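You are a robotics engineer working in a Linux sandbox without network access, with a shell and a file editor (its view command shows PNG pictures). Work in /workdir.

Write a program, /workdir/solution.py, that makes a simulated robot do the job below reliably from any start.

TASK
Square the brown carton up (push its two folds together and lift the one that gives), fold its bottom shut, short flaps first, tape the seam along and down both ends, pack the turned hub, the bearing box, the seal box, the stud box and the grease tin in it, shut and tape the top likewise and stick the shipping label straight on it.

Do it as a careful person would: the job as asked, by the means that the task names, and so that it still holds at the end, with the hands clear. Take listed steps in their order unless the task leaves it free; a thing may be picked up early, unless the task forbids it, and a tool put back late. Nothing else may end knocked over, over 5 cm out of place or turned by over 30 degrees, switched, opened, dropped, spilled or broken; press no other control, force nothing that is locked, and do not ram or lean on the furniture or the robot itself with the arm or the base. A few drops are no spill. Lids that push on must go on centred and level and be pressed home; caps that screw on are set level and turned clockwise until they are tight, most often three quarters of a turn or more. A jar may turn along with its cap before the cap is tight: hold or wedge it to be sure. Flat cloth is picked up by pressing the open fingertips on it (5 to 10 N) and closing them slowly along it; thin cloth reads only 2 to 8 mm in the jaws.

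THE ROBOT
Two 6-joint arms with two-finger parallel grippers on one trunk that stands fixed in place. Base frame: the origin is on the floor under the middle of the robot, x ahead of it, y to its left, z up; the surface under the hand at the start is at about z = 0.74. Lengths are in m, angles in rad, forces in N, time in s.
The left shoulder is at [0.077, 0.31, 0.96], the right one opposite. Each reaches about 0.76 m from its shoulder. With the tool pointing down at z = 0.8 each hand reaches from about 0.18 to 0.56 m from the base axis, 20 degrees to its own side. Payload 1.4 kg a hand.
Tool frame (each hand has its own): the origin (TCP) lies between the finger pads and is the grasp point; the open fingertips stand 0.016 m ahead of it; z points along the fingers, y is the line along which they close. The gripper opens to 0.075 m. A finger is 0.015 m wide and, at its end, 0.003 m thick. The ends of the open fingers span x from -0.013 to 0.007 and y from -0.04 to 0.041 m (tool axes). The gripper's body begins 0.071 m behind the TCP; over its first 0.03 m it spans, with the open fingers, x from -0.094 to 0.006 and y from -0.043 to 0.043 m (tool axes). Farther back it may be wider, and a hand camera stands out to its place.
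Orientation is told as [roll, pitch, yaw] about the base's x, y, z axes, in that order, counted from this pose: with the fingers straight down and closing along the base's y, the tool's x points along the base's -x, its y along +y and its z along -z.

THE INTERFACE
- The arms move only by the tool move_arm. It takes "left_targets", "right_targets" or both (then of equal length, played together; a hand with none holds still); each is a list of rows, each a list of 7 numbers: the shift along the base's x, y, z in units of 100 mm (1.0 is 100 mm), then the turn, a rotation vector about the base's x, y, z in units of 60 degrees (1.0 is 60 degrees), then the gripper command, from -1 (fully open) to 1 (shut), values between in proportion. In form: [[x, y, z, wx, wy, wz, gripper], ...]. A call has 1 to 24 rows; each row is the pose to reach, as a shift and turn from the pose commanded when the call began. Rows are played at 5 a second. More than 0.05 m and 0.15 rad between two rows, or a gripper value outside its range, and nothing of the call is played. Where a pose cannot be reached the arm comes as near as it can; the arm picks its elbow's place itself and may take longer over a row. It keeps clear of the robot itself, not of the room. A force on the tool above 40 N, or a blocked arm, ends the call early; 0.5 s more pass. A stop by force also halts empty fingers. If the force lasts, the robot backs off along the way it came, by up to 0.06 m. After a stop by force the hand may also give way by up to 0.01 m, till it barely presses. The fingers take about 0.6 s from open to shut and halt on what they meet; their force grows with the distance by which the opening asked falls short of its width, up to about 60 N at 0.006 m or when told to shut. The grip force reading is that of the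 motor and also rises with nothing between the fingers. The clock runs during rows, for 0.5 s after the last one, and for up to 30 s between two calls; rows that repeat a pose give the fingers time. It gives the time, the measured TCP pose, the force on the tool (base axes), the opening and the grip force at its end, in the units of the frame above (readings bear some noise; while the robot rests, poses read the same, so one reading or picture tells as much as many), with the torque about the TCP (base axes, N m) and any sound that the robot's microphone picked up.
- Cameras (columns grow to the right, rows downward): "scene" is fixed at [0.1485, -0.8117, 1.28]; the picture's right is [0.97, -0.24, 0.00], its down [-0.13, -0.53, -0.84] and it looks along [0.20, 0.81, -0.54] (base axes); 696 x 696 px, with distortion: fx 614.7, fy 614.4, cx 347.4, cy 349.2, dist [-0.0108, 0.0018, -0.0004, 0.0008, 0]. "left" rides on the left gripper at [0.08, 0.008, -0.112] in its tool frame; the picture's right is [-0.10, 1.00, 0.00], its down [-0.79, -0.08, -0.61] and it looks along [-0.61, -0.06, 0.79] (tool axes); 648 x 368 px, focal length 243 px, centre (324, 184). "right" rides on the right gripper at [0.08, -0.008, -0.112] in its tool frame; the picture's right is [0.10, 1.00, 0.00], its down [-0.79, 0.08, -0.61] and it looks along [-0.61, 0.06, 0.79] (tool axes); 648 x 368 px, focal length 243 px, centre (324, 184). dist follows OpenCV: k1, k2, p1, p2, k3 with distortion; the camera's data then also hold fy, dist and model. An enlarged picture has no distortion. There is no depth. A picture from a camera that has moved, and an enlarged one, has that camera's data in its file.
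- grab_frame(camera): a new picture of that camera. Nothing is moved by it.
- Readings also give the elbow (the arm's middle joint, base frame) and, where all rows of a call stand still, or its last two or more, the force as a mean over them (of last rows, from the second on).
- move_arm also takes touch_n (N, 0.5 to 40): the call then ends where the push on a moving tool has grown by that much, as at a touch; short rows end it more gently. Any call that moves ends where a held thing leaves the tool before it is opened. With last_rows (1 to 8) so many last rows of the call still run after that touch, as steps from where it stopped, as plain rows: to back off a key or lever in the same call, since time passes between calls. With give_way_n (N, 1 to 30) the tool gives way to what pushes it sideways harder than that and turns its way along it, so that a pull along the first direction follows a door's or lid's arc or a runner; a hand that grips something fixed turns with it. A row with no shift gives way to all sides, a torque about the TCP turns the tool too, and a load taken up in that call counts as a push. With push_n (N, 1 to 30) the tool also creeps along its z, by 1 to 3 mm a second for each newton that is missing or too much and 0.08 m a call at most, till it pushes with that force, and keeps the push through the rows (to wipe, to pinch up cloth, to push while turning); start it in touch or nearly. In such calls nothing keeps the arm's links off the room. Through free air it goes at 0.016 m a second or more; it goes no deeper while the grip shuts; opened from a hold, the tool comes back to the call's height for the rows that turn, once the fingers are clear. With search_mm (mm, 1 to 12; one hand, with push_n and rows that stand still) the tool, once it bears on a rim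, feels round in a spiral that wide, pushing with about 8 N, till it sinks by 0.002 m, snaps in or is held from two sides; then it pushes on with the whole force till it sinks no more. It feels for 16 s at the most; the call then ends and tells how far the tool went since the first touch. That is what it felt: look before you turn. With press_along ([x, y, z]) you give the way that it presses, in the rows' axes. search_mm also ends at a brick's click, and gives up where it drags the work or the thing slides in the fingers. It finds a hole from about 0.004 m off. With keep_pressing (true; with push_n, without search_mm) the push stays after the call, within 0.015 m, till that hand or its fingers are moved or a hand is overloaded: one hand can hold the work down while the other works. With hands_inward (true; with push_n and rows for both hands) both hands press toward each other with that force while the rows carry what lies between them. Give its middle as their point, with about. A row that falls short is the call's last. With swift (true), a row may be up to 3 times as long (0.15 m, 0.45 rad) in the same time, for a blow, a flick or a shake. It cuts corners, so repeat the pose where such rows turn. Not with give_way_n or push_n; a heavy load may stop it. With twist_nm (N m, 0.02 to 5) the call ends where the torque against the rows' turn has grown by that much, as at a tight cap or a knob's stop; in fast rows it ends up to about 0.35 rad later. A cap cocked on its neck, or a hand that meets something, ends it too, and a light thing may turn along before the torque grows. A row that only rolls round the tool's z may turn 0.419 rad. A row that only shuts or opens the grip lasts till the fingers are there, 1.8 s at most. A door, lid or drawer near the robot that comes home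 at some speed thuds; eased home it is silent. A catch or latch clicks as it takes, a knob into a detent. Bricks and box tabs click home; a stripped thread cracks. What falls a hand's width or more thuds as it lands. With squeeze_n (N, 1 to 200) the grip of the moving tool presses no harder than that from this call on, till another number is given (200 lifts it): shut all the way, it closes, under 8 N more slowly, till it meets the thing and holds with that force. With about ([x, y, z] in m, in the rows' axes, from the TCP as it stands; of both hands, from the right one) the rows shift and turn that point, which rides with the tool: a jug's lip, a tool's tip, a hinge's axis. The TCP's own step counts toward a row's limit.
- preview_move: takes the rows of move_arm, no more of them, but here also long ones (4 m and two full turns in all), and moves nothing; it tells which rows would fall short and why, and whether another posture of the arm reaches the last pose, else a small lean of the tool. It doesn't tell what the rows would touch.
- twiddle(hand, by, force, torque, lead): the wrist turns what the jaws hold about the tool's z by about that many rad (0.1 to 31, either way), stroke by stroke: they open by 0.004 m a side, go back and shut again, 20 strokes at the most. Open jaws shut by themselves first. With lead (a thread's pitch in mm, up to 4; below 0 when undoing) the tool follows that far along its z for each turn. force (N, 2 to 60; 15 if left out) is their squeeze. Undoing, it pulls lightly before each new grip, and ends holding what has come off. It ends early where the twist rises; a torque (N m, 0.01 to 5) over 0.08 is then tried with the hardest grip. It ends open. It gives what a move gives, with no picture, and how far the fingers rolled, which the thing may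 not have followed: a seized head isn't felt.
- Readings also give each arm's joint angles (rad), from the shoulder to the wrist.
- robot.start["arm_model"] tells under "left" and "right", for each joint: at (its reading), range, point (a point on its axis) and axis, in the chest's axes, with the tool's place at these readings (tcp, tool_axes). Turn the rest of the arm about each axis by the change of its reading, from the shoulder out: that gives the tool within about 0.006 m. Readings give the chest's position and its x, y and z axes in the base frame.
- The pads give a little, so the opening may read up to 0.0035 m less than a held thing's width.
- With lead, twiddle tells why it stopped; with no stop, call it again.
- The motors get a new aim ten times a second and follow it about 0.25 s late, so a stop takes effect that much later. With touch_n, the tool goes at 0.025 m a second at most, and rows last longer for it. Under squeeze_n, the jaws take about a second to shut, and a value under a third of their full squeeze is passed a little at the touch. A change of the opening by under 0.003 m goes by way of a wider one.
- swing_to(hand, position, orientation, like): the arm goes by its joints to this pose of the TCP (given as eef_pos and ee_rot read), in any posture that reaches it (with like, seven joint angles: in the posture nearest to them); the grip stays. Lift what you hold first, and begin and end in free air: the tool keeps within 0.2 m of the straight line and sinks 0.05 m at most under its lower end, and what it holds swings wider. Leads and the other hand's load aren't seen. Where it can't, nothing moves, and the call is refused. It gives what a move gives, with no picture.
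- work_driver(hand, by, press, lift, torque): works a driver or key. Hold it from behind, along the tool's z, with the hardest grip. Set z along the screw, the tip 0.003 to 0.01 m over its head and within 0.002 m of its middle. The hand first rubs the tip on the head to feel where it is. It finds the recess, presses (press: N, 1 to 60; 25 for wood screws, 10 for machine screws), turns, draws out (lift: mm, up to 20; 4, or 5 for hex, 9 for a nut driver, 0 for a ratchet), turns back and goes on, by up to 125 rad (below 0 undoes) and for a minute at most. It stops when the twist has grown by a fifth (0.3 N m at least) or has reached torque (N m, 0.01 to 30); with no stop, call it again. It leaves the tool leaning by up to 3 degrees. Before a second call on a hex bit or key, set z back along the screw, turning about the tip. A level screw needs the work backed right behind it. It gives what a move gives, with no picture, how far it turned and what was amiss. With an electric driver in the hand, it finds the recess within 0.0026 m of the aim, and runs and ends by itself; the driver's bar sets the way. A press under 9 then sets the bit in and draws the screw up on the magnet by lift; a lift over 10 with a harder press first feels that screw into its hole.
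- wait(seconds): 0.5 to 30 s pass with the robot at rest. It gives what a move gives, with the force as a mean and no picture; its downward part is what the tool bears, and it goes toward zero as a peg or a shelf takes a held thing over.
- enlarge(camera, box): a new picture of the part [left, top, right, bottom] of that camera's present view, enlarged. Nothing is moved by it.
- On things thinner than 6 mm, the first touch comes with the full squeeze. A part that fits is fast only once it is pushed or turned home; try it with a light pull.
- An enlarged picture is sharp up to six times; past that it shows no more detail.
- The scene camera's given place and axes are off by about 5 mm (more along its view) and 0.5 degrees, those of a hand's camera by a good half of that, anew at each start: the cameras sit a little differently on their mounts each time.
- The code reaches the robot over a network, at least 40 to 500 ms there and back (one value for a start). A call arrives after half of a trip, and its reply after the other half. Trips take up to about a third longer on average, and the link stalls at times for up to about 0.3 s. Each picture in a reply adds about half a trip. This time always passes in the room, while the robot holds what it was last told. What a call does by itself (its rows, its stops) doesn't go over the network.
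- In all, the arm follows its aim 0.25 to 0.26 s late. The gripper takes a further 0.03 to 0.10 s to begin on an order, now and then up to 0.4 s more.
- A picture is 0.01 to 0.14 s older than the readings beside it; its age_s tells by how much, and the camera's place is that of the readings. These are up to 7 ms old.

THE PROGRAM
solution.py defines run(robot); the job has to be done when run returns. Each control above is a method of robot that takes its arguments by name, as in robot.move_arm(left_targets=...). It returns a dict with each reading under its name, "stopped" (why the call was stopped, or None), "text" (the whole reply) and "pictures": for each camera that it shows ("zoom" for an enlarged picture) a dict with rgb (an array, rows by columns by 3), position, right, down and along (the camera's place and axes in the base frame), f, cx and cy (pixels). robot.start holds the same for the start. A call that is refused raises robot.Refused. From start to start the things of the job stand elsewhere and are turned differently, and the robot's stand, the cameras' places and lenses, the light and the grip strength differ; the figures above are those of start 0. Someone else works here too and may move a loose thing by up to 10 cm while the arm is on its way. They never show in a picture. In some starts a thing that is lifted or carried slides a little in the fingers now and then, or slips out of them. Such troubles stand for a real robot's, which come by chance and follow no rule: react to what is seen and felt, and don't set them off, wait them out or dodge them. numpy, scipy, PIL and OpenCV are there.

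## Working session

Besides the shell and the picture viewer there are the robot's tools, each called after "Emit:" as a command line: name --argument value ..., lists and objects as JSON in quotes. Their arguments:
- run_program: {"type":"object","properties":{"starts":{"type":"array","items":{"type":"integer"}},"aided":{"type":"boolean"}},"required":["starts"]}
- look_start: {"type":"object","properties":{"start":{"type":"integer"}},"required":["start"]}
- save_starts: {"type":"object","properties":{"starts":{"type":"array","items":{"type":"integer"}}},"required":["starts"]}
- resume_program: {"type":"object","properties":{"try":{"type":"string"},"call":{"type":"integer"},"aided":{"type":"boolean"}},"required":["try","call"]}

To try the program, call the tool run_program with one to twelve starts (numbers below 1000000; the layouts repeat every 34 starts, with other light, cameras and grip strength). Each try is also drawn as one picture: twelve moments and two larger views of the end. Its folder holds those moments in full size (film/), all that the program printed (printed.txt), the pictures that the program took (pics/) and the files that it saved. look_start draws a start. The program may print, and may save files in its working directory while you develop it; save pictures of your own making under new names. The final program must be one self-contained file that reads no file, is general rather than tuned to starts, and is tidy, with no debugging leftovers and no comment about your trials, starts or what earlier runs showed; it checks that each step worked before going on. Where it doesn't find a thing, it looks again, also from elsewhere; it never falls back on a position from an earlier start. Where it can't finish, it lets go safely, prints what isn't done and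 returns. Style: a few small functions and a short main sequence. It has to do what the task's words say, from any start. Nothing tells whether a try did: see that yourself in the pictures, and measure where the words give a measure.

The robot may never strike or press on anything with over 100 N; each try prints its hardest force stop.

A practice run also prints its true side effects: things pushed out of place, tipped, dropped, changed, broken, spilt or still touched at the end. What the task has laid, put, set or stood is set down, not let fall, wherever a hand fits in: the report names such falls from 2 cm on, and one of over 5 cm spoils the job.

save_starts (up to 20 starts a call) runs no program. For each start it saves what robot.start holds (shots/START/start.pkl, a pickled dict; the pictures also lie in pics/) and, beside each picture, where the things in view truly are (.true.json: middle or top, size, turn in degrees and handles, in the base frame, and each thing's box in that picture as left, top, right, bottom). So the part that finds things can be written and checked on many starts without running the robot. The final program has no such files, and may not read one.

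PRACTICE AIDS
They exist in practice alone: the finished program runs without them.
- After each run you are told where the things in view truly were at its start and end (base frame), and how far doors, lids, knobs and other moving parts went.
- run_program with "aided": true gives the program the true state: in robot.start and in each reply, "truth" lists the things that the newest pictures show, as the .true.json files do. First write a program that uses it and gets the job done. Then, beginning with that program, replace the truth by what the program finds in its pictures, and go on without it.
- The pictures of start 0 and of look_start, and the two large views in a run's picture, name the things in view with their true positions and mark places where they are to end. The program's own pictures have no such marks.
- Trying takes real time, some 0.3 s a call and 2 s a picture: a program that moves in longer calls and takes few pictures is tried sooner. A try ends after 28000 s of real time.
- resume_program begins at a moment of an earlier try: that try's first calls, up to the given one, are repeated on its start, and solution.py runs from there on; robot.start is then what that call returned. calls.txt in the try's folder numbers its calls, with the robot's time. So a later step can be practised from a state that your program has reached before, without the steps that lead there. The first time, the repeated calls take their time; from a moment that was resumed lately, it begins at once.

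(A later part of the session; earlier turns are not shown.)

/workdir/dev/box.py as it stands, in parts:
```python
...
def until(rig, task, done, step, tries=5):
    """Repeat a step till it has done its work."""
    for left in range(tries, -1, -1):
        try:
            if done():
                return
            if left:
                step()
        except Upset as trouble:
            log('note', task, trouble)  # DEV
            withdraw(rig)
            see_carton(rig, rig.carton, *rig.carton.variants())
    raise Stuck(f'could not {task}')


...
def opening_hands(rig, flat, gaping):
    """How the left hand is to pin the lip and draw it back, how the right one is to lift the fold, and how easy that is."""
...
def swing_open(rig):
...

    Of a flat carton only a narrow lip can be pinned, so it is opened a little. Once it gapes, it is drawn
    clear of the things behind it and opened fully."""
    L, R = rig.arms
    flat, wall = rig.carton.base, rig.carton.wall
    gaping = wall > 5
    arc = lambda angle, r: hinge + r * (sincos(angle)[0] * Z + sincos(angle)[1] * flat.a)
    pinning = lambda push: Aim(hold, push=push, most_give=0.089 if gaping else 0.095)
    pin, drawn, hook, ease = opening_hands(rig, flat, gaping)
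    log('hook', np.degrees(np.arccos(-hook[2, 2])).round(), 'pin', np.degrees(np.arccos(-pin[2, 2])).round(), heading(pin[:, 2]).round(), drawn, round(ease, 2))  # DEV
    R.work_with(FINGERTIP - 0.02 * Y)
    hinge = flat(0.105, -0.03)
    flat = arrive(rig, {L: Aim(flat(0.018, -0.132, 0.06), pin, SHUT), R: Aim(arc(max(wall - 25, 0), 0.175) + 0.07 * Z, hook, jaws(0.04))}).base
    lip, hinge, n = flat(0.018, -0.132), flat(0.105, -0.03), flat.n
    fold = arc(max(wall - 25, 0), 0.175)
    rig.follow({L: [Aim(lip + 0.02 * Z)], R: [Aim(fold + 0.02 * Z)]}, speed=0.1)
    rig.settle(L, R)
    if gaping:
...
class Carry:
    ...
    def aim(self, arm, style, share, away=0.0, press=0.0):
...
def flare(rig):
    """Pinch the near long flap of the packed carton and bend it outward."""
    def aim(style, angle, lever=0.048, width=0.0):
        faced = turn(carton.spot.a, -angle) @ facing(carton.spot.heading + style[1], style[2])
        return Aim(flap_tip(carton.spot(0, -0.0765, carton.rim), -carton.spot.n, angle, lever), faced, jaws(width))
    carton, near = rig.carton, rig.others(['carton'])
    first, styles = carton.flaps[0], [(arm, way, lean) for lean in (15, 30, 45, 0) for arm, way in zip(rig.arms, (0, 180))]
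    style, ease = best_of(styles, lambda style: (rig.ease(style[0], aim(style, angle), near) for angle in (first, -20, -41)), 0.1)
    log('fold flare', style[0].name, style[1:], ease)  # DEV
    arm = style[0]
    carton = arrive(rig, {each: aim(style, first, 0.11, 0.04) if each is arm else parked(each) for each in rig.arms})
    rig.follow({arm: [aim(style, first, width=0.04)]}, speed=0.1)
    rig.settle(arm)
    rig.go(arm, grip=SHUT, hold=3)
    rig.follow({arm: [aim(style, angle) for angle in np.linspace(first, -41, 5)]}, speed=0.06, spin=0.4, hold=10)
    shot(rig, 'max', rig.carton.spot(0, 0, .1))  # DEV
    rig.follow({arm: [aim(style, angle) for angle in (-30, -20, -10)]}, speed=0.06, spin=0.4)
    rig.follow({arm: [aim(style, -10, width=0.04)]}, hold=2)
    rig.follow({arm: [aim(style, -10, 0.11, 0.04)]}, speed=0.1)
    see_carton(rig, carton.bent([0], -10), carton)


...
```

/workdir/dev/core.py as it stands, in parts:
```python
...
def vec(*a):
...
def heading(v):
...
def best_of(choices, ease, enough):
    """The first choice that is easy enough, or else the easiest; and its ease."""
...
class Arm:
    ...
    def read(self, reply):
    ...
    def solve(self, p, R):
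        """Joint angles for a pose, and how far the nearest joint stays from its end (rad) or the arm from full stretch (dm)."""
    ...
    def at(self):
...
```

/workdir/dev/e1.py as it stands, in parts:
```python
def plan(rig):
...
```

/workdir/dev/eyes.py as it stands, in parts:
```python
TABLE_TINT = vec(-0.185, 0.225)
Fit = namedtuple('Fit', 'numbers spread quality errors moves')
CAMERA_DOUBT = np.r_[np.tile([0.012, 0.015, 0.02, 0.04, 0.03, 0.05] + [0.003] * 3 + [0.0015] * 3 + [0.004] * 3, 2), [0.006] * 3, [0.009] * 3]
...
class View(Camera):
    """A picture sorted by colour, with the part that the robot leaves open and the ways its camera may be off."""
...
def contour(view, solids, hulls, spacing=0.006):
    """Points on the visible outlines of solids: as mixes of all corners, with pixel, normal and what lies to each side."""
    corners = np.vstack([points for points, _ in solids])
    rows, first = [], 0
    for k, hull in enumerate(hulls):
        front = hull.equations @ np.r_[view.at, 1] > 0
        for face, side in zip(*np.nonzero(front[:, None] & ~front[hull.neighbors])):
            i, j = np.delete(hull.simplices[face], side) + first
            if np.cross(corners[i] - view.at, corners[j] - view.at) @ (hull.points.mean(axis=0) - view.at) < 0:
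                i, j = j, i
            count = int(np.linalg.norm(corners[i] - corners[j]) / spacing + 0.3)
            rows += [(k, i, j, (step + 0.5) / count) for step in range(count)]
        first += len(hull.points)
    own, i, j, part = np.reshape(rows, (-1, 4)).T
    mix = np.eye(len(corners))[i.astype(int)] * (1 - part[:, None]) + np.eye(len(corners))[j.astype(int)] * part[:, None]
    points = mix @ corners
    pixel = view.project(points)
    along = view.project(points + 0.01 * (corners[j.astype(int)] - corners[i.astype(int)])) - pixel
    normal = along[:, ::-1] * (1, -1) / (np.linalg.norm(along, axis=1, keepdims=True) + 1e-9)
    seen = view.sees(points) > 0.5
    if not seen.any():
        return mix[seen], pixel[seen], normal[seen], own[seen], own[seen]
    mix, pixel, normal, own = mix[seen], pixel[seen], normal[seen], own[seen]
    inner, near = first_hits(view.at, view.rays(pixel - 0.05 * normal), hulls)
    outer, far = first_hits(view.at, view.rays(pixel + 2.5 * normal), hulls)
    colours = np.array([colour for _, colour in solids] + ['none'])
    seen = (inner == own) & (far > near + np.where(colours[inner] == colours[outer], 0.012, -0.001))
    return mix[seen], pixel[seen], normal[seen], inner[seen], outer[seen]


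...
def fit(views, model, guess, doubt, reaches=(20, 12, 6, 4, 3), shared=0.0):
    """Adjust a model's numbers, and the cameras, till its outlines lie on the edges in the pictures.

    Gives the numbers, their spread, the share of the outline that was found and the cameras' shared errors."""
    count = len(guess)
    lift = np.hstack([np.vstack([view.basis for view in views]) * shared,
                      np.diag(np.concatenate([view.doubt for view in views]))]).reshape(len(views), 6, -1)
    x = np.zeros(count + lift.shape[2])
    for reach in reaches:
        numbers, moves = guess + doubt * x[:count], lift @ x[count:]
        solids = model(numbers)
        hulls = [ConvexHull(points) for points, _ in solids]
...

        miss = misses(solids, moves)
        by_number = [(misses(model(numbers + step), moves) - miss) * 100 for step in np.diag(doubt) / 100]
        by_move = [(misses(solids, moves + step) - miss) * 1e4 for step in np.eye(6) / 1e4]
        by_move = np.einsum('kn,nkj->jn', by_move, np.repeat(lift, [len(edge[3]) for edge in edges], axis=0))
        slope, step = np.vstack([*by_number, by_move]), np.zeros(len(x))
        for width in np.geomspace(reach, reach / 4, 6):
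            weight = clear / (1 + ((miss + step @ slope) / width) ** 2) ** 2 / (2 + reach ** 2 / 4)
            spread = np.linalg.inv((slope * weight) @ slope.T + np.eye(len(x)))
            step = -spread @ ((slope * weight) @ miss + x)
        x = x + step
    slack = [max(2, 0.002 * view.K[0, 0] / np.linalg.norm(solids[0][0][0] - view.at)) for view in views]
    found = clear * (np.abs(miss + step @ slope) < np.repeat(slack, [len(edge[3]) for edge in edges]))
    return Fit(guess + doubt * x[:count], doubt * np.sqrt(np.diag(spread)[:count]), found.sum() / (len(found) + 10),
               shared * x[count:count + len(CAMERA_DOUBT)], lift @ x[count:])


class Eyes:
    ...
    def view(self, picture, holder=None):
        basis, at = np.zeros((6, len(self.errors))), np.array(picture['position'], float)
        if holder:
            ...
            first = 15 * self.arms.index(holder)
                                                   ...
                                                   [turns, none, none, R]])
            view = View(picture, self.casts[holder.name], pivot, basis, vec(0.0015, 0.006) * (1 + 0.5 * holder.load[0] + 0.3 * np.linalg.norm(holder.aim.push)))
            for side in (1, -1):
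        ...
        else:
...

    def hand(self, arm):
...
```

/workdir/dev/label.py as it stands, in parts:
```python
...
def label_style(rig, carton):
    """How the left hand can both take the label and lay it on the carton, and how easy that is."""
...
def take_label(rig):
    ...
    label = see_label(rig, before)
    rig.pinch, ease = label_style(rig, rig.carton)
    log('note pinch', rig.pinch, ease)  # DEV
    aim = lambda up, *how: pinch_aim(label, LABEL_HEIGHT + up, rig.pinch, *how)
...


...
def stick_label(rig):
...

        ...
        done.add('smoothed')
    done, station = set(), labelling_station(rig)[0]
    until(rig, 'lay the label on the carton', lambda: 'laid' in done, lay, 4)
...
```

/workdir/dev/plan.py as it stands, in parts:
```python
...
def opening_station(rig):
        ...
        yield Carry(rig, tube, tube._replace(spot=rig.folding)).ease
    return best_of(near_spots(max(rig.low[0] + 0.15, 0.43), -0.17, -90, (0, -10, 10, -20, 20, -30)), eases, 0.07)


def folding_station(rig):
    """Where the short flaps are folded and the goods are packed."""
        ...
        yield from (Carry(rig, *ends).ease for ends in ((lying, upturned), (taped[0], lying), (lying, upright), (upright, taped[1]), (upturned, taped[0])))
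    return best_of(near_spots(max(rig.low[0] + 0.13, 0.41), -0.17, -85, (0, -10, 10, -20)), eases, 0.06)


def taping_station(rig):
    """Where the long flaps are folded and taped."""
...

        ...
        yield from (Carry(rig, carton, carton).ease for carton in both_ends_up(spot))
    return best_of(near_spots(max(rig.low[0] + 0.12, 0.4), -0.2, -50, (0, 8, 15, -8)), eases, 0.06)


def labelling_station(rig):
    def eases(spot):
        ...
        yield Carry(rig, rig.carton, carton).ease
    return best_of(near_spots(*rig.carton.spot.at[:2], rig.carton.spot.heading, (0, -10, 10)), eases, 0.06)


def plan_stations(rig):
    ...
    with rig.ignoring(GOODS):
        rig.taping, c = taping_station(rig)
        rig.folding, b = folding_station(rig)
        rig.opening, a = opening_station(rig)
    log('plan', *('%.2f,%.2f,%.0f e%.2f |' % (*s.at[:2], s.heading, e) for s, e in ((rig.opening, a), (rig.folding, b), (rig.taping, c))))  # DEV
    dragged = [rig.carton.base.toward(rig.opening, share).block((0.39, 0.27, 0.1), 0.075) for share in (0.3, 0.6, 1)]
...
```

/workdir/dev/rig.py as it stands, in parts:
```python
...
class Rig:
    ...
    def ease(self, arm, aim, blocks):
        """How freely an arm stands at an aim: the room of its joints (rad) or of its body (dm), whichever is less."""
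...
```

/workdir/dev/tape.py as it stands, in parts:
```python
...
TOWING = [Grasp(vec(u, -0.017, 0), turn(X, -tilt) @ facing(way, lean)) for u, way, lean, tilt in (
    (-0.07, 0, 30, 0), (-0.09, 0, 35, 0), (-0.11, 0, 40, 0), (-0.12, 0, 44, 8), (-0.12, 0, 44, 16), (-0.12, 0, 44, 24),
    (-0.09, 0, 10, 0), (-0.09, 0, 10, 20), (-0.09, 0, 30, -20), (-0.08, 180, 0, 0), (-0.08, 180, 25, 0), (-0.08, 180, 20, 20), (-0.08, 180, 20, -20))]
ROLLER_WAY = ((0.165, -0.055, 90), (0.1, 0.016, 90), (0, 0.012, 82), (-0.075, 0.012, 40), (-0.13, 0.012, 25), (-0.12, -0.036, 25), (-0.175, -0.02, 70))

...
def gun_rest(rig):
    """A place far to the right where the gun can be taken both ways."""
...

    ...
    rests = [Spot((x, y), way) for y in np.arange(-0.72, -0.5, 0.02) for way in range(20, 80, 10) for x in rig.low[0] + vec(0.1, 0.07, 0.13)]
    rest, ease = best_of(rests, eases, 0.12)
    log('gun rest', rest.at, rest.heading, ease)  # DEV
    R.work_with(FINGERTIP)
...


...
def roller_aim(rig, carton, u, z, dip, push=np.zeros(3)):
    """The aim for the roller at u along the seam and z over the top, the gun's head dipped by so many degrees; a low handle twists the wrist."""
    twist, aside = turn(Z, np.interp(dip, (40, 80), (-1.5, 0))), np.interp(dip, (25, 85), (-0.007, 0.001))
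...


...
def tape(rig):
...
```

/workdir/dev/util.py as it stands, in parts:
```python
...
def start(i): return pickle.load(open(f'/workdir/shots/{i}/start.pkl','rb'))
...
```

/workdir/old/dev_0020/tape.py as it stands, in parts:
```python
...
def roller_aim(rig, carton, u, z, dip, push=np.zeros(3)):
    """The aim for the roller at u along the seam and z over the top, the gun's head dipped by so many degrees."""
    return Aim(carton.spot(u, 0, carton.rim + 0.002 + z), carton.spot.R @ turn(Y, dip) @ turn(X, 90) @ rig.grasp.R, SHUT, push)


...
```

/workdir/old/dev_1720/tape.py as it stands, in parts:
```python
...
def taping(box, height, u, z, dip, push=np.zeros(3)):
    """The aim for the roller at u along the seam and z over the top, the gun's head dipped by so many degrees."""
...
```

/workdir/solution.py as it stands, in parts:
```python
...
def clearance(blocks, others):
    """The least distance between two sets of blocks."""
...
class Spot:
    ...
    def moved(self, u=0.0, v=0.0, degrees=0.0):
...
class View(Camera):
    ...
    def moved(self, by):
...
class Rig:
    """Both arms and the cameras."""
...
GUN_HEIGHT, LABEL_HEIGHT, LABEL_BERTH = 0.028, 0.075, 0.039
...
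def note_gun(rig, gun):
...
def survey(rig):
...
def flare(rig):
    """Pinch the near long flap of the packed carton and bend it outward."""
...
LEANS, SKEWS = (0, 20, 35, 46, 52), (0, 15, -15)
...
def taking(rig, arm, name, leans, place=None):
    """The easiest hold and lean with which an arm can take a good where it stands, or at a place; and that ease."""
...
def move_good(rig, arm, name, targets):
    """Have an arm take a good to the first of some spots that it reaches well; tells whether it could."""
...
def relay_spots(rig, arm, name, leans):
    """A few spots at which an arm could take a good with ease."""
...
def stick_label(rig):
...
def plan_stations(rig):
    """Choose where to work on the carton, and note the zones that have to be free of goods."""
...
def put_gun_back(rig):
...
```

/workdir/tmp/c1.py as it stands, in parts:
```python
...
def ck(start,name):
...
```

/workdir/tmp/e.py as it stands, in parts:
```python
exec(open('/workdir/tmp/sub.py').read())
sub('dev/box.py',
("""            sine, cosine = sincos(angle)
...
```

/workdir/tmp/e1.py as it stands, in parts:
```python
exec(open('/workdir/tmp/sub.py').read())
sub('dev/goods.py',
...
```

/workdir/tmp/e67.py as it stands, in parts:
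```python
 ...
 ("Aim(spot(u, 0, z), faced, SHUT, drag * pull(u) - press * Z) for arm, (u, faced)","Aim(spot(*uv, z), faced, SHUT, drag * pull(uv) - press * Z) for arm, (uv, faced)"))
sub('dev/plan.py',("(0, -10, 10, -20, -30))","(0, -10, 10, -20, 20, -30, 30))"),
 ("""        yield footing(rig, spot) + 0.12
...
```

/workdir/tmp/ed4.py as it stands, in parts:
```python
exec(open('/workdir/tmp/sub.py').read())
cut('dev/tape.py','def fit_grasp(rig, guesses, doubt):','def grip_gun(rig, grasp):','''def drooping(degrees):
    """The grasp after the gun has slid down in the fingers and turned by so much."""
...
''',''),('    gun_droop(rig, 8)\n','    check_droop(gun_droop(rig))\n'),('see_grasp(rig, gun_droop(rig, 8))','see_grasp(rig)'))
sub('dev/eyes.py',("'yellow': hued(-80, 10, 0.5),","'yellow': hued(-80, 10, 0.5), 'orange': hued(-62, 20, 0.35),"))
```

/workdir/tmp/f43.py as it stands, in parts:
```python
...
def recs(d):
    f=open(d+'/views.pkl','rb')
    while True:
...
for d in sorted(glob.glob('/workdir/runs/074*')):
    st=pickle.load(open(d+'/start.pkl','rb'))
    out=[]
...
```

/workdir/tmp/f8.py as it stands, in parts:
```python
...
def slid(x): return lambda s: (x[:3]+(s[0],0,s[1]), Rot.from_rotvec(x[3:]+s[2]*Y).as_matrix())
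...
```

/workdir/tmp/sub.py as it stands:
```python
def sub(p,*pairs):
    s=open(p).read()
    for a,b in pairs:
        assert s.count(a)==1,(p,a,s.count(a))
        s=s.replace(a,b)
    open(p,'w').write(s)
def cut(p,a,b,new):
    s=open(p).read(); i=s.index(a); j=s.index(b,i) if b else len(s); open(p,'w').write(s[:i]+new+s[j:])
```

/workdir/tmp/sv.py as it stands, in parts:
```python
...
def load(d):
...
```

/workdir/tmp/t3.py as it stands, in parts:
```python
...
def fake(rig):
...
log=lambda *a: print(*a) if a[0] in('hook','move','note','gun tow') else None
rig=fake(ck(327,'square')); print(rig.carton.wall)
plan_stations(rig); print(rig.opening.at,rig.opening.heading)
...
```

```bash
cd /workdir; python3 - <<'EOF'
exec(open('/workdir/tmp/sub.py').read())
sub('dev/eyes.py',("'numbers spread quality errors moves'","'numbers quality errors moves'"),
("Gives the numbers, their spread, the share of the outline that was found and the cameras' shared errors.","Gives the numbers, the share of the outline that was found, the cameras' shared errors and each view's move."),
("""            spread = np.linalg.inv((slope * weight) @ slope.T + np.eye(len(x)))
            step = -spread @ ((slope * weight) @ miss + x)""","""            step = -np.linalg.solve((slope * weight) @ slope.T + np.eye(len(x)), (slope * weight) @ miss + x)"""),
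("doubt * np.sqrt(np.diag(spread)[:count]), ",""),
("""            view = View(picture, self.casts[holder.name], pivot, basis, vec(0.0015, 0.006) * (1 + 0.5 * holder.load[0] + 0.3 * np.linalg.norm(holder.aim.push)))""",
"""            strain = 1 + 0.5 * holder.load[0] + 0.3 * np.linalg.norm(holder.aim.push)
            view = View(picture, self.casts[holder.name], pivot, basis, strain * vec(0.0015, 0.006))"""))
sub('dev/box.py',("""            log('note', task, trouble)  # DEV
""","""            log('note', task, trouble)  # DEV
            print(f'Interrupted while trying to {task}: {trouble}.')
"""),
("""    except Upset as trouble:
        log('note carry', trouble)  # DEV
""","""    except Upset as trouble:
        log('note carry', trouble)  # DEV
        print(f'Interrupted while carrying the carton: {trouble}.')
"""),
("pin, drawn, hook, ease = opening_hands(rig, flat, gaping)","pin, drawn, hook, _ = opening_hands(rig, flat, gaping)"),("drawn, round(ease, 2))  # DEV","drawn, round(_, 2))  # DEV"),
("style, ease = best_of(styles, lambda style: (rig.ease(style[0], aim(style, angle), near) for angle in (first, -20, -41)), 0.1)","style = best_of(styles, lambda style: (rig.ease(style[0], aim(style, angle), near) for angle in (first, -20, -41)), 0.1)[0]"),
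("style[1:], ease)  # DEV","style[1:])  # DEV"))
sub('dev/tape.py',("rest, ease = best_of(rests, eases, 0.12)","rest = best_of(rests, eases, 0.12)[0]"),("rest.heading, ease)","rest.heading)"),
('''"""The aim for the roller at u along the seam and z over the top, the gun's head dipped by so many degrees; a low handle twists the wrist."""''',
'''"""The aim for the roller at u along the seam and z over the top, the gun's head dipped by so many degrees.

    It allows for the twist that a low handle gives the wrist."""'''))
sub('dev/label.py',("rig.pinch, ease = label_style(rig, rig.carton)","rig.pinch = label_style(rig, rig.carton)[0]"),("rig.pinch, ease)","rig.pinch)"))
sub('dev/plan.py',("rig.taping, c = taping_station(rig)","rig.taping = taping_station(rig)"),("rig.folding, b = folding_station(rig)","rig.folding = folding_station(rig)"),("rig.opening, a = opening_station(rig)","rig.opening = opening_station(rig)"),
("log('plan', *('%.2f,%.2f,%.0f e%.2f |' % (*s.at[:2], s.heading, e) for s, e in ((rig.opening, a), (rig.folding, b), (rig.taping, c))))","log('plan', *('%.2f,%.2f,%.0f |' % (*s.at[:2], s.heading) for s in (rig.opening, rig.folding, rig.taping)))"),
("-20, 20, -30)), eases, 0.07)","-20, 20, -30)), eases, 0.07)[0]"),("(0, -10, 10, -20)), eases, 0.06)","(0, -10, 10, -20)), eases, 0.06)[0]"),("(0, 8, 15, -8)), eases, 0.06)","(0, 8, 15, -8)), eases, 0.06)[0]"),("(0, -10, 10)), eases, 0.06)","(0, -10, 10)), eases, 0.06)[0]"))
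sub('dev/label.py',("labelling_station(rig)[0]","labelling_station(rig)"))
EOF
grep -n "_station(" dev/*.py | grep -v "def "; grep -n '"""' dev/{core,eyes,rig,shapes,look,see,box,tape,goods,label,plan,main}.py | awk -F: '{l=$0; sub(/^[^:]*:[^:]*:/,"",l); if (length(l)>120) print}'
```

```text
dev/e1.py:6:    rig.S0,e=opening_station(rig); log('plan',rig.S0.at,rig.S0.heading,e)
dev/e2.py:5:    r.taping=taping_station(r)[0]; r.folding=folding_station(r)[0]; r.blocks=things
dev/label.py:91:    done, station = set(), labelling_station(rig)
dev/plan.py:86:        rig.taping = taping_station(rig)
dev/plan.py:87:        rig.folding = folding_station(rig)
dev/plan.py:88:        rig.opening = opening_station(rig)
dev/core.py:174:        """Joint angles for a pose, and how far the nearest joint stays from its end (rad) or the arm from full stretch (dm)."""
dev/core.py:227:        """How far from the angles q of an aim the joints must be sent, for their offsets and their give under load and push."""
dev/eyes.py:103:    """Points on the visible outlines of solids: as mixes of all corners, with pixel, normal and what lies to each side."""
dev/look.py:21:    """The spot, of these places and headings, at which most probes (points and their colour) are right, and its score."""
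dev/box.py:86:    """How the left hand is to pin the lip and draw it back, how the right one is to lift the fold, and how easy that is."""
dev/tape.py:37:    """Roughly by how many degrees the gun has slid down in the fingers: the roll's red core then looks smaller from the hand."""
dev/tape.py:100:    """The grasp that slides the gun to a goal, or else to a stop from which another grasp does; that spot, and the ease."""
dev/goods.py:17:    """The aim for a hand round a good; the jaws close across the spot's heading. What goes to the carton's ends juts out ahead."""
dev/goods.py:93:    """Lower the held good by aims that are given for a height and a slack of the jaws; tells whether it got right down."""
dev/goods.py:128:    """The aims that slide a good: a steep fingertip drags it by its top, two also turn it; a flat one pushes it from behind."""
dev/goods.py:141:    """With which arm, held how, and to where a good can best be slid, straight or round a corner; and how easy that is."""
dev/goods.py:244:    """Tells whether an arm can take a good with one of these leans; if not, the good is moved to or toward where it can."""
```

```bash
cd /workdir; python3 - <<'EOF'
exec(open('/workdir/tmp/sub.py').read())
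sub('dev/core.py',('"""Joint angles for a pose, and how far the nearest joint stays from its end (rad) or the arm from full stretch (dm)."""','"""Joint angles for a pose, and the room left to the nearest joint end (rad) or to full stretch (dm)."""'),
('"""How far from the angles q of an aim the joints must be sent, for their offsets and their give under load and push."""','"""How far from an aim\'s angles q the joints must be sent, for their offsets and their give under force."""'))
sub('dev/eyes.py',('"""Points on the visible outlines of solids: as mixes of all corners, with pixel, normal and what lies to each side."""','"""Points on the visible outlines of solids, as mixes of corners, with pixel, normal and what lies to each side."""'))
sub('dev/look.py',('"""The spot, of these places and headings, at which most probes (points and their colour) are right, and its score."""','"""The spot, of these places and headings, at which most probes (points with a colour) are right; and its score."""'))
sub('dev/box.py',('"""How the left hand is to pin the lip and draw it back, how the right one is to lift the fold, and how easy that is."""','"""How the left hand is to pin the lip and draw it back, how the right one is to lift the fold; and the ease."""'))
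sub('dev/tape.py',('"""Roughly by how many degrees the gun has slid down in the fingers: the roll\'s red core then looks smaller from the hand."""','"""Roughly by how many degrees the gun has slid down in the fingers: the roll\'s red core then looks smaller."""'),
('"""The grasp that slides the gun to a goal, or else to a stop from which another grasp does; that spot, and the ease."""','"""Where to slide the gun (the goal, or a stop from which another grasp reaches it), the grasp and the ease."""'))
sub('dev/goods.py',('"""The aim for a hand round a good; the jaws close across the spot\'s heading. What goes to the carton\'s ends juts out ahead."""','"""The aim for jaws that close across a good\'s heading. What goes to the carton\'s ends juts out ahead."""'),
('"""Lower the held good by aims that are given for a height and a slack of the jaws; tells whether it got right down."""','"""Lower the held good by aims given for a height and a slack of the jaws; tells whether it got right down."""'),
('"""The aims that slide a good: a steep fingertip drags it by its top, two also turn it; a flat one pushes it from behind."""','"""The aims that slide a good: a steep fingertip drags it by its top, two also turn it, a flat one pushes it."""'),
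('"""With which arm, held how, and to where a good can best be slid, straight or round a corner; and how easy that is."""','"""With which arm, held how, and to where a good can best be slid, straight or round a corner; and the ease."""'),
('"""Tells whether an arm can take a good with one of these leans; if not, the good is moved to or toward where it can."""','"""Tells whether an arm can take a good with one of these leans; if not, the good is moved toward where it can."""'))
EOF
cat > tmp/build.py <<'EOF'
"""Final build: join the parts, drop development lines, wrap long lines without changing the syntax tree."""
import ast,io,re,tokenize
HEAD='''"""Square up a carton, shut and tape its bottom, pack it, shut and tape its top and label it.

Things are found by fitting the outlines of simple solids to the pictures. A move is told as an aim for the working
tip (a fingertip, a held good, the tape gun's roller) with the force that it is to exert. Every step is repeated until
the pictures show that it has worked. Lengths are in m, forces in N, headings and leans in degrees."""
'''
PARTS=[('core',None),('eyes','Pictures'),('rig','Moving the arms'),('shapes','Shapes of the things'),('look','Finding things in pictures'),
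('see','Keeping track of the things'),('box','The carton'),('tape','The tape gun'),('goods','The goods'),('label','The label'),('plan','Where to work'),('main','The job'),('final_run',None)]
src=HEAD
for name,title in PARTS:
    text=''.join(l for l in open('/workdir/dev/%s.py'%name) if not l.rstrip().endswith('# DEV')).strip('\n')+'\n'
    src+=('' if name=='core' else '\n\n')+('# ---- %s ----\n\n'%title if title else '')+text
W=120
def once(src,skip):
    lines=src.split('\n'); stack=[]; cands={}
    toks=list(tokenize.generate_tokens(io.StringIO(src).readline)); fdepth=0; lam=[]
    for k,t in enumerate(toks):
        if t.type==tokenize.FSTRING_START: fdepth+=1
        if stack and not fdepth and k and toks[k-1].end[0]==t.start[0] and t.type not in(tokenize.NL,tokenize.NEWLINE):
            p=toks[k-1]
            kind=0 if t.string=='for' and p.string!=',' else 1 if p.string==',' else 1.5 if t.string in('if','else','and','or') else 2 if t.string=='+' else None
            if p.string==',' and stack[-1][2]: kind=None
            if kind is not None and t.string not in ')]}': cands.setdefault(t.start[0],[]).append((len(stack),kind,t.start[1],stack[-1][1]+1))
        if t.type==tokenize.FSTRING_END: fdepth-=1
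        if t.type==tokenize.OP and t.string in '([{': stack.append([t.start[0],t.start[1],False])
        elif t.type==tokenize.OP and t.string in ')]}': stack.pop()
        elif stack and t.string in('for','lambda'): stack[-1][2]=t.string
        elif stack and (t.string,stack[-1][2]) in(('in','for'),(':','lambda')): stack[-1][2]=False
    for n,l in enumerate(lines,1):
        if len(l)>W and l not in skip:
            ok=[c for c in cands.get(n,[]) if c[2]-1<=W and c[3]+len(l)-c[2]<=W and c[2]-c[3]>8]
            if not ok: skip.add(l); continue
            score=lambda c:(c[0]+0.3*c[1]+(1.2 if len(l)-c[2]<14 else 0),-c[2] if c[1] else c[2])
            d,kind,col,ind=min(ok,key=score)
            lines[n-1:n]=[l[:col].rstrip(),' '*ind+l[col:]]
            return '\n'.join(lines)
tree=ast.dump(ast.parse(src)); skip=set()
while (new:=once(src,skip)): src=new
assert ast.dump(ast.parse(src))==tree
open('/workdir/solution.py','w').write(src)
for l in skip: print(len(l),l)
EOF
cat > fin.sh <<'EOF'
#!/bin/bash
# final build
cd /workdir; python3 tmp/build.py && python3 -m py_compile solution.py; python3 tmp/undef.py | grep -v "unused local"; wc solution.py; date
EOF
./fin.sh
```

```text
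121     mix = np.eye(len(corners))[i.astype(int)] * (1 - part[:, None]) + np.eye(len(corners))[j.astype(int)] * part[:, None]
150     (-0.09, 0, 10, 0), (-0.09, 0, 10, 20), (-0.09, 0, 30, -20), (-0.08, 180, 0, 0), (-0.08, 180, 25, 0), (-0.08, 180, 20, 20), (-0.08, 180, 20, -20))]
152         return name in rig.blocks and clearance([rig.blocks[name]], rig.zones) > 0.002 and np.linalg.norm((rig.goods[name].at - L.shoulder)[:2]) < 0.665
145     brings = lambda mover, wanted: taking(rig, mover, name, LEANS)[2] > 0.02 and move_good(rig, mover, name, relay_spots(rig, arm, name, wanted))
121     The left hand's two fingertips turn the carton; the right hand's tip is the pivot. One that stays lying is only slid.
unused ['run']
  2486  15282 121102 solution.py
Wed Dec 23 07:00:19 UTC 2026
```

```bash
cd /workdir; python3 - <<'EOF'
exec(open('/workdir/tmp/sub.py').read())
sub('dev/eyes.py',("""    own, i, j, part = np.reshape(rows, (-1, 4)).T
    mix = np.eye(len(corners))[i.astype(int)] * (1 - part[:, None]) + np.eye(len(corners))[j.astype(int)] * part[:, None]""","""    own, i, j, part = np.reshape(rows, (-1, 4)).T
    single = np.eye(len(corners))
    mix = single[i.astype(int)] * (1 - part[:, None]) + single[j.astype(int)] * part[:, None]"""))
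sub('dev/tape.py',("""    (-0.07, 0, 30, 0), (-0.09, 0, 35, 0), (-0.11, 0, 40, 0), (-0.12, 0, 44, 8), (-0.12, 0, 44, 16), (-0.12, 0, 44, 24),
    (-0.09, 0, 10, 0), (-0.09, 0, 10, 20), (-0.09, 0, 30, -20), (-0.08, 180, 0, 0), (-0.08, 180, 25, 0), (-0.08, 180, 20, 20), (-0.08, 180, 20, -20))]""",
"""    (-0.07, 0, 30, 0), (-0.09, 0, 35, 0), (-0.11, 0, 40, 0), (-0.12, 0, 44, 8), (-0.12, 0, 44, 16), (-0.12, 0, 44, 24),
    (-0.09, 0, 10, 0), (-0.09, 0, 10, 20), (-0.09, 0, 30, -20),
    (-0.08, 180, 0, 0), (-0.08, 180, 25, 0), (-0.08, 180, 20, 20), (-0.08, 180, 20, -20))]"""))
sub('dev/goods.py',("""        return name in rig.blocks and clearance([rig.blocks[name]], rig.zones) > 0.002 and np.linalg.norm((rig.goods[name].at - L.shoulder)[:2]) < 0.665""",
"""        return (name in rig.blocks and clearance([rig.blocks[name]], rig.zones) > 0.002
                and np.linalg.norm((rig.goods[name].at - L.shoulder)[:2]) < 0.665)"""),
("""    brings = lambda mover, wanted: taking(rig, mover, name, LEANS)[2] > 0.02 and move_good(rig, mover, name, relay_spots(rig, arm, name, wanted))""",
"""    brings = lambda mover, wanted: (taking(rig, mover, name, LEANS)[2] > 0.02
                                    and move_good(rig, mover, name, relay_spots(rig, arm, name, wanted)))"""))
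sub('dev/box.py',("""One that stays lying is only slid.
    An open tube""","""One that stays lying is only
    slid. An open tube"""))
EOF
./fin.sh; sed -n '/^def swing_open/,/^def square/p' solution.py | head -60; cat > tmp/t6.py <<'EOF'
# dry run of the final file: real start pictures, a fake robot that follows its commands and shows the start pictures
import pickle,sys,numpy as np,traceback,time
src=open('/workdir/solution.py').read(); exec(src)
import glob,os
from PIL import Image
d='/workdir/runs/074_start330'
st=pickle.load(open(d+'/start.pkl','rb'))
views=[]
with open(d+'/views.pkl','rb') as f:
    for _ in range(14): views.append(pickle.load(f))
views=views[3:]
class Done(Exception): pass
class Rb:
    start=st; Refused=KeyError; n=0
    def reply(s): return {**st,**views[min(s.n,len(views)-1)][3],'stopped':None}
    def move_arm(s,**k):
        for rows in k.values(): assert len(rows)<=24 and all(len(r)==7 for r in rows)
        return s.reply()
    def grab_frame(s,camera):
        v=views[s.n]; s.n+=1
        f=glob.glob(d+'/pics/%s_%s.png'%(v[0].split('_')[0],camera))[0]
        return {'pictures':{camera:{**v[1],'rgb':np.array(Image.open(f).convert('RGB'))}}}
rig=Rig(Rb()); t=time.time(); survey(rig); print({k:v.at[:2].round(3) for k,v in rig.goods.items()},rig.gun.at,rig.label.at,rig.carton.spot.at,time.time()-t)
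rig.gun_rest=gun_rest(rig); note_gun(rig,rig.gun_rest); plan_stations(rig); print(rig.opening.at,rig.folding.at,rig.taping.at)
EOF
OMP_NUM_THREADS=1 python3 tmp/t6.py; grep -m9 "^#" runs/074_start330/trace.txt; grep ^plan runs/074_start330/trace.txt
```

```text
unused ['run']
  2490  15285 121168 solution.py
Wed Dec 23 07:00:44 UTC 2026
def swing_open(rig):
    """Pin the lower flap with the left hand; the right pushes the right fold in and lifts it.

    Of a flat carton only a narrow lip can be pinned, so it is opened a little. Once it gapes, it is drawn
    clear of the things behind it and opened fully."""
    L, R = rig.arms
    flat, wall = rig.carton.base, rig.carton.wall
    gaping = wall > 5
    arc = lambda angle, r: hinge + r * (sincos(angle)[0] * Z + sincos(angle)[1] * flat.a)
    pinning = lambda push: Aim(hold, push=push, most_give=0.089 if gaping else 0.095)
    pin, drawn, hook, _ = opening_hands(rig, flat, gaping)
    R.work_with(FINGERTIP - 0.02 * Y)
    hinge = flat(0.105, -0.03)
    flat = arrive(rig, {L: Aim(flat(0.018, -0.132, 0.06), pin, SHUT),
                        R: Aim(arc(max(wall - 25, 0), 0.175) + 0.07 * Z, hook, jaws(0.04))}).base
    lip, hinge, n = flat(0.018, -0.132), flat(0.105, -0.03), flat.n
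    fold = arc(max(wall - 25, 0), 0.175)
    rig.follow({L: [Aim(lip + 0.02 * Z)], R: [Aim(fold + 0.02 * Z)]}, speed=0.1)
    rig.settle(L, R)
    if gaping:
        lip[2], hinge[2] = rig.floors
        rig.follow({L: [Aim(lip + 0.012 * Z), Aim(lip + 0.028 * n + 0.01 * Z)],
                    R: [Aim(arc(max(wall - 25, 2), 0.175))] * 2}, speed=0.05)
        rig.settle(L, within=0.002)
        if drawn:
            drawing = [Aim(lip + (0.03 - back) * n + 0.002 * Z, push=-7 * Z - pull * n, most_give=0.065)
                       for back, pull in ((0, 0), (drawn, 1.5))]
            rig.follow({L: drawing}, speed=0.03, spin=0.15, hold=1)
            lip = lip + ((L.at - lip) @ n - 0.03) * n
        hold = lip + 0.03 * n + 0.002 * Z
        rig.follow({L: [pinning(-14 * Z)]}, speed=0.03, spin=0.15, hold=1)
    else:
        rig.follow({L: [Aim(lip, push=-2 * Z)], R: [Aim(fold, push=-2 * Z)]}, speed=0.03, hold=1)
        lip[2], hinge[2] = rig.floors = L.at[2], R.at[2]
        rig.follow({L: [Aim(lip + 0.02 * Z), Aim(lip + 0.005 * Z)],
                    R: [Aim(arc(0, 0.175) + 0.025 * Z)] * 2}, speed=0.04)
        rig.settle(L, within=0.001)
        hold = lip + 0.028 * n + 0.002 * Z
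        rig.follow({L: [Aim(lip + 0.016 * n + 0.005 * Z), Aim(lip + 0.028 * n, push=n - 3 * Z), pinning(n - 13 * Z)]},
                   speed=0.03, spin=0.15, hold=1)
    flat = see_carton(rig, rig.carton._replace(spot=rig.carton.spot.moved(0, (L.at - flat(0, -0.114)) @ n))).base
    hinge = flat(0.105, -0.03, hinge[2] - TABLE)
    inward = unit((L.at - arc(0, 0.15)) * (1, 1, 0))
    if gaping:
        steps = [(max(wall - 25, 2), 0.165, 0)] + [(angle, 0.139, 2) for angle in np.arange(max(wall - 10, 4), 66, 5)]
        steps += [(angle, 0.135, 3) for angle in range(70, 141, 10)]
        rig.follow({L: [pinning(-14 * Z - 0.7 * push * inward) for _, _, push in steps],
                    R: [Aim(arc(angle, r), push=push * inward) for angle, r, push in steps]}, speed=0.06, hold=1)
        rig.robot.wait(seconds=5)
        back = [arc(angle, 0.135) for angle in range(130, 69, -10)] + [arc(60, 0.15), arc(60, 0.17), arc(60, 0.2)]
    else:
        rig.follow({R: [Aim(arc(0, 0.17) + 0.02 * Z), Aim(arc(0, 0.17), push=-Z),
                        Aim(arc(0, 0.143), push=3 * inward - Z)]}, speed=0.04, hold=1)
        hinge = R.at - 0.148 * flat.a
        rig.follow({R: [Aim(arc(angle, 0.145), push=2.5 * inward) for angle in range(5, 36, 5)]}, speed=0.03, hold=5)
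        back = [arc(15, 0.148), arc(8, 0.165), arc(15, 0.18)]
    rig.follow({R: [Aim(at) for at in back], L: [pinning(-13 * Z)] * len(back)}, speed=0.08)
    rig.follow({L: [Aim(L.at + 0.006 * Z - 0.003 * n), Aim(lip + 0.02 * Z), Aim(lip + 0.06 * Z)]}, speed=0.08)
    R.work_with(FINGERTIP)
    see_carton(rig, *map(rig.carton.opened, (75, 45, 15) if gaping else (12, 2)))
{'stud box': array([0.5  , 0.005]), 'seal box': array([0.383, 0.081]), 'bearing box': array([ 0.408, -0.05 ]), 'grease tin': array([0.466, 0.126]), 'turned hub': array([0.558, 0.139])} [ 0.53628078 -0.66874079  0.74      ] [ 0.59342489 -0.03448445  0.74      ] [ 0.46524581 -0.32296908  0.74      ] 10.997323274612427
[ 0.468 -0.29   0.74 ] [ 0.448 -0.21   0.74 ] [ 0.458 -0.2    0.74 ]
## 026 0.465,-0.323,-83 w2 [0 0 0 0] err 2,2,0 
# red tape 0.536,-0.669,-6 err 4,-4,1
# shipping 0.593,-0.034,-87 err 5,4,-0
# stud box 0.500,0.005,82 err 0,1,0
# seal box 0.383,0.081,0 err 1,3,0
# bearing  0.408,-0.050,77 err 0,2,0
# grease t 0.466,0.126,-6 err 1,3,0
# turned h 0.558,0.139,-8 err 2,5,-0
## 057 0.466,-0.323,-83 w2 [1 0 2 0] err 2,2,0 
plan 0.47,-0.27,-110 e0.01 | 0.45,-0.21,-75 e0.05 | 0.46,-0.20,-42 e0.02 |
```

```bash
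cd /workdir; sed -i 's/^rig=fake(ck(327/if len(sys.argv)>1: exec(open("\/workdir\/solution.py").read()); see_good=lambda rig,n,g,a: note_good(rig,n,g); see_carton=lambda rig,*g: note_carton(rig,g[0] if g else rig.carton); see_gun=lambda rig,g: note_gun(rig,g); gun_droop=lambda rig:0\nrig=fake(ck(327/' tmp/t3.py; cat >> tmp/t3.py <<'EOF'
rig=fake(ck(312,'label')); see_label=lambda rig,g:g; see_held_label=lambda rig,g,z:g; see_laid_label=lambda rig:rig.carton.spot.moved(0,LABEL_BERTH)
stick_label(rig); put_gun_back(rig); print('label ok')
rig=fake(ck(312,'short2')); flare(rig); print('flare ok')
EOF
OMP_NUM_THREADS=1 timeout 550 python3 tmp/t3.py final 2>&1 | grep -v cmd | tail -12
```

```text
1.9314821974175003
[ 0.43 -0.29  0.74] -120.0
12
75
hold
hold
taped [1, 1, 1, 1, 1, 1]
stowed {'stud box': array([0.46, 0.22]), 'seal box': array([0.38, 0.15]), 'bearing box': array([0.36, 0.24]), 'grease tin': array([0.62, 0.03]), 'turned hub': array([0.48, 0.14])}
packed {}
ok
label ok
flare ok
```

```bash
cd /workdir; cp solution.py old/final_0703.py; cp -r dev old/dev_0703
```

```text
(no output)
```

Emit:
run_program --starts '[340,341,342,343,344,345,346,347,348,349,350,351]' --aided false

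```text
start 340: the program ran to its end; ended at 1188 s after 789 calls; force stops 0; side effects: none; picture: runs/075_start340/film.png
truly, at the start (base frame, m): brown carton middle [0.311, -0.149, 0.742], turned -84.0 degrees; turned hub middle [0.426, 0.008, 0.755], turned 162.0 degrees; brown carton inside top [0.272, -0.153, 0.818], turned -84.0 degrees; bearing box middle [0.262, 0.051, 0.75], turned 85.0 degrees; seal box middle [0.43, 0.104, 0.751], turned -66.0 degrees; stud box middle [0.301, 0.24, 0.754], turned -14.0 degrees; grease tin middle [0.476, 0.254, 0.753], turned 0.0 degrees; shipping label middle [0.532, 0.104, 0.815], turned -76.0 degrees; brown carton left wall middle [0.308, -0.119, 0.748], turned to 2.0 degrees (shut 90.0, open 0.0); brown carton left top flap middle [0.388, -0.111, 0.748], turned to 0.0 degrees (shut 90.0, open 0.0); brown carton left bottom flap middle [0.229, -0.128, 0.748], turned to 0.0 degrees (shut 90.0, open 0.0); brown carton front top flap middle [0.395, -0.141, 0.742], turned to 0.0 degrees (shut 90.0, open 0.0); brown carton front bottom flap middle [0.228, -0.158, 0.742], turned to 0.0 degrees (shut 90.0, open 0.0); brown carton back wall middle [0.327, -0.298, 0.751], turned to 178.0 degrees (shut 90.0, open 0.0); label feeder middle [0.564, 0.112, 0.777], turned -76.0 degrees; brown carton back top flap middle [0.41, -0.29, 0.751], turned to 0.0 degrees (shut 90.0, open 0.0)
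truly, at the end (base frame, m): brown carton middle [0.469, -0.13, 0.787], turned -51.0 degrees; shipping label middle [0.434, -0.158, 0.835], turned -141.0 degrees; brown carton back top flap middle [0.38, -0.204, 0.833], turned to 89.9 degrees (shut 90.0, open 0.0); brown carton right top flap middle [0.453, -0.232, 0.829], turned to 90.0 degrees (shut 90.0, open 0.0); brown carton back wall middle [0.351, -0.228, 0.787], turned to 90.9 degrees (shut 90.0, open 0.0); brown carton right wall middle [0.477, -0.262, 0.787], turned to 89.1 degrees (shut 90.0, open 0.0); brown carton front top flap middle [0.439, -0.154, 0.833], turned to 90.3 degrees (shut 90.0, open 0.0); brown carton left top flap middle [0.367, -0.125, 0.829], turned to 90.0 degrees (shut 90.0, open 0.0); red tape gun middle [0.444, -0.525, 0.769], turned -1.0 degrees; brown carton back bottom flap middle [0.38, -0.204, 0.742], turned to 90.0 degrees (shut 90.0, open 0.0); brown carton left wall middle [0.342, -0.096, 0.787], turned to 89.1 degrees (shut 90.0, open 0.0); carton leaflet middle [0.652, -0.192, 0.873], turned -91.0 degrees; label feeder middle [0.564, 0.112, 0.777], turned -76.0 degrees
truly, parts that move: brown carton left wall turns from 90 (shut) to 0 (open) degrees: 2 at the start, 2 to 91.8 on the way, 89.1 at the end; brown carton left top flap turns from 90 (shut) to 0 (open) degrees: 0 at the start, -66.6 to 141.3 on the way, 90 at the end; brown carton left bottom flap turns from 90 (shut) to 0 (open) degrees: 0 at the start, -0.1 to 151.8 on the way, 89.7 at the end; brown carton front top flap turns from 90 (shut) to 0 (open) degrees: 0 at the start, -0.1 to 90.3 on the way, 90.3 at the end; brown carton front bottom flap turns from 90 (shut) to 0 (open) degrees: 0 at the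 start, -0.7 to 90.4 on the way, 90 at the end; brown carton back wall turns from 90 (shut) to 0 (open) degrees: 178 at the start, 45 to 178 on the way, 90.9 at the end; brown carton back top flap turns from 90 (shut) to 0 (open) degrees: 0 at the start, -0.5 to 90.3 on the way, 89.9 at the end; brown carton right bottom flap turns from 90 (shut) to 0 (open) degrees: -0 at the start, -0 to 149.8 on the way, 89.7 at the end
Interrupted while trying to pack the stud box: the stud box is not in the hand.
Interrupted while trying to pack the stud box: the stud box has been moved.

start 341: the program ran to its end; ended at 1188 s after 770 calls; force stops 0; side effects: none; picture: runs/075_start341/film.png
truly, at the start (base frame, m): brown carton middle [0.422, -0.204, 0.742], turned -124.0 degrees; turned hub middle [0.276, 0.132, 0.755], turned -112.0 degrees; brown carton inside top [0.389, -0.181, 0.818], turned -124.0 degrees; bearing box middle [0.42, 0.119, 0.75], turned -180.0 degrees; seal box middle [0.285, 0.216, 0.751], turned 161.0 degrees; stud box middle [0.367, 0.0, 0.754], turned -52.0 degrees; grease tin middle [0.547, 0.185, 0.753], turned 9.0 degrees; shipping label middle [0.553, 0.052, 0.815], turned -78.0 degrees; brown carton front bottom flap middle [0.352, -0.157, 0.742], turned to 0.0 degrees (shut 90.0, open 0.0); brown carton left bottom flap middle [0.373, -0.134, 0.748], turned to 0.0 degrees (shut 90.0, open 0.0); brown carton back bottom flap middle [0.268, -0.281, 0.751], turned to 0.0 degrees (shut 90.0, open 0.0); brown carton left wall middle [0.439, -0.179, 0.748], turned to 2.0 degrees (shut 90.0, open 0.0); brown carton back wall middle [0.338, -0.328, 0.751], turned to 178.0 degrees (shut 90.0, open 0.0); brown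 carton right bottom flap middle [0.255, -0.308, 0.744], turned to -0.0 degrees (shut 90.0, open 0.0); brown carton right wall middle [0.321, -0.353, 0.744], turned to 2.0 degrees (shut 90.0, open 0.0); brown carton front top flap middle [0.491, -0.251, 0.742], turned to 0.0 degrees (shut 90.0, open 0.0)
truly, at the end (base frame, m): brown carton middle [0.53, -0.1, 0.787], turned -53.0 degrees; shipping label middle [0.501, -0.12, 0.835], turned -144.0 degrees; brown carton back top flap middle [0.44, -0.172, 0.833], turned to 89.8 degrees (shut 90.0, open 0.0); brown carton right top flap middle [0.511, -0.203, 0.829], turned to 90.0 degrees (shut 90.0, open 0.0); brown carton back wall middle [0.41, -0.195, 0.787], turned to 91.4 degrees (shut 90.0, open 0.0); brown carton right wall middle [0.534, -0.233, 0.787], turned to 88.6 degrees (shut 90.0, open 0.0); brown carton front top flap middle [0.5, -0.123, 0.833], turned to 90.3 degrees (shut 90.0, open 0.0); brown carton left top flap middle [0.429, -0.092, 0.829], turned to 90.0 degrees (shut 90.0, open 0.0); brown carton back bottom flap middle [0.44, -0.172, 0.742], turned to 90.0 degrees (shut 90.0, open 0.0); red tape gun middle [0.482, -0.582, 0.769], turned -14.0 degrees; brown carton left wall middle [0.406, -0.062, 0.787], turned to 88.6 degrees (shut 90.0, open 0.0)
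truly, parts that move: brown carton front bottom flap turns from 90 (shut) to 0 (open) degrees: 0 at the start, -1.5 to 90.3 on the way, 90 at the end; brown carton left bottom flap turns from 90 (shut) to 0 (open) degrees: 0 at the start, 0 to 152.5 on the way, 89.7 at the end; brown carton back bottom flap turns from 90 (shut) to 0 (open) degrees: 0 at the start, -1.5 to 90.4 on the way, 90 at the end; brown carton left wall turns from 90 (shut) to 0 (open) degrees: 2 at the start, 2 to 104.6 on the way, 88.6 at the end; brown carton back wall turns from 90 (shut) to 0 (open) degrees: 178 at the start, 45 to 178 on the way, 91.4 at the end; brown carton right bottom flap turns from 90 (shut) to 0 (open) degrees: -0 at the start, -0 to 147.9 on the way, 89.7 at the end; brown carton right wall turns from 90 (shut) to 0 (open) degrees: 2 at the start, 2 to 135 on the way, 88.6 at the end; brown carton front top flap turns from 90 (shut) to 0 (open) degrees: 0 at the start, 0 to 90.3 on the way, 90.3 at the end
Interrupted while trying to fold the long flaps: stopped in row 6 (left hand): the arm was blocked (hand on something outside); the commanded pose is now the measured one.

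start 342: the program ran to its end; ended at 1287 s after 839 calls; force stops 0; side effects: none; picture: runs/075_start342/film.png
truly, at the start (base frame, m): brown carton middle [0.491, -0.215, 0.742], turned -77.0 degrees; turned hub middle [0.625, 0.142, 0.755], turned -119.0 degrees; brown carton inside top [0.452, -0.224, 0.818], turned -77.0 degrees; bearing box middle [0.466, -0.032, 0.75], turned 54.0 degrees; seal box middle [0.521, 0.149, 0.751], turned -75.0 degrees; stud box middle [0.546, 0.028, 0.754], turned 88.0 degrees; grease tin middle [0.431, 0.195, 0.753], turned 161.0 degrees; shipping label middle [0.627, 0.012, 0.815], turned -91.0 degrees; brown carton left bottom flap middle [0.406, -0.204, 0.748], turned to 0.0 degrees (shut 90.0, open 0.0); brown carton front bottom flap middle [0.409, -0.234, 0.742], turned to 0.0 degrees (shut 90.0, open 0.0); brown carton left wall middle [0.484, -0.186, 0.748], turned to 2.0 degrees (shut 90.0, open 0.0); brown carton back bottom flap middle [0.443, -0.38, 0.751], turned to 0.0 degrees (shut 90.0, open 0.0); brown carton left top flap middle [0.562, -0.168, 0.748], turned to 0.0 degrees (shut 90.0, open 0.0); brown carton front top flap middle [0.573, -0.196, 0.742], turned to 0.0 degrees (shut 90.0, open 0.0); brown carton back wall middle [0.525, -0.361, 0.751], turned to 178.0 degrees (shut 90.0, open 0.0); brown carton right bottom flap middle [0.454, -0.409, 0.744], turned to -0.0 degrees (shut 90.0, open 0.0)
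truly, at the end (base frame, m): brown carton middle [0.55, -0.053, 0.787], turned -43.0 degrees; shipping label middle [0.526, -0.083, 0.835], turned -132.0 degrees; brown carton back top flap middle [0.472, -0.139, 0.833], turned to 89.9 degrees (shut 90.0, open 0.0); brown carton back wall middle [0.446, -0.167, 0.787], turned to 90.8 degrees (shut 90.0, open 0.0); brown carton right top flap middle [0.548, -0.157, 0.829], turned to 90.0 degrees (shut 90.0, open 0.0); brown carton left top flap middle [0.448, -0.063, 0.829], turned to 90.0 degrees (shut 90.0, open 0.0); brown carton right wall middle [0.576, -0.183, 0.787], turned to 89.2 degrees (shut 90.0, open 0.0); brown carton front top flap middle [0.524, -0.081, 0.833], turned to 90.3 degrees (shut 90.0, open 0.0); brown carton back bottom flap middle [0.472, -0.139, 0.742], turned to 90.0 degrees (shut 90.0, open 0.0); brown carton left wall middle [0.42, -0.037, 0.787], turned to 89.2 degrees (shut 90.0, open 0.0); red tape gun middle [0.595, -0.561, 0.769], turned 31.0 degrees
truly, parts that move: brown carton left bottom flap turns from 90 (shut) to 0 (open) degrees: 0 at the start, -0.1 to 144.3 on the way, 89.7 at the end; brown carton front bottom flap turns from 90 (shut) to 0 (open) degrees: 0 at the start, -0.1 to 90.3 on the way, 90 at the end; brown carton left wall turns from 90 (shut) to 0 (open) degrees: 2 at the start, 2 to 109.2 on the way, 89.2 at the end; brown carton back bottom flap turns from 90 (shut) to 0 (open) degrees: 0 at the start, 0 to 90.3 on the way, 90 at the end; brown carton left top flap turns from 90 (shut) to 0 (open) degrees: 0 at the start, -61.4 to 141.3 on the way, 90 at the end; brown carton front top flap turns from 90 (shut) to 0 (open) degrees: 0 at the start,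 0 to 90.3 on the way, 90.3 at the end; brown carton back wall turns from 90 (shut) to 0 (open) degrees: 178 at the start, 45 to 178 on the way, 90.8 at the end; brown carton right bottom flap turns from 90 (shut) to 0 (open) degrees: -0 at the start, -0 to 147.8 on the way, 89.7 at the end

start 343: the program ran to its end; ended at 771 s after 524 calls; force stops 0; side effects: none; picture: runs/075_start343/film.png
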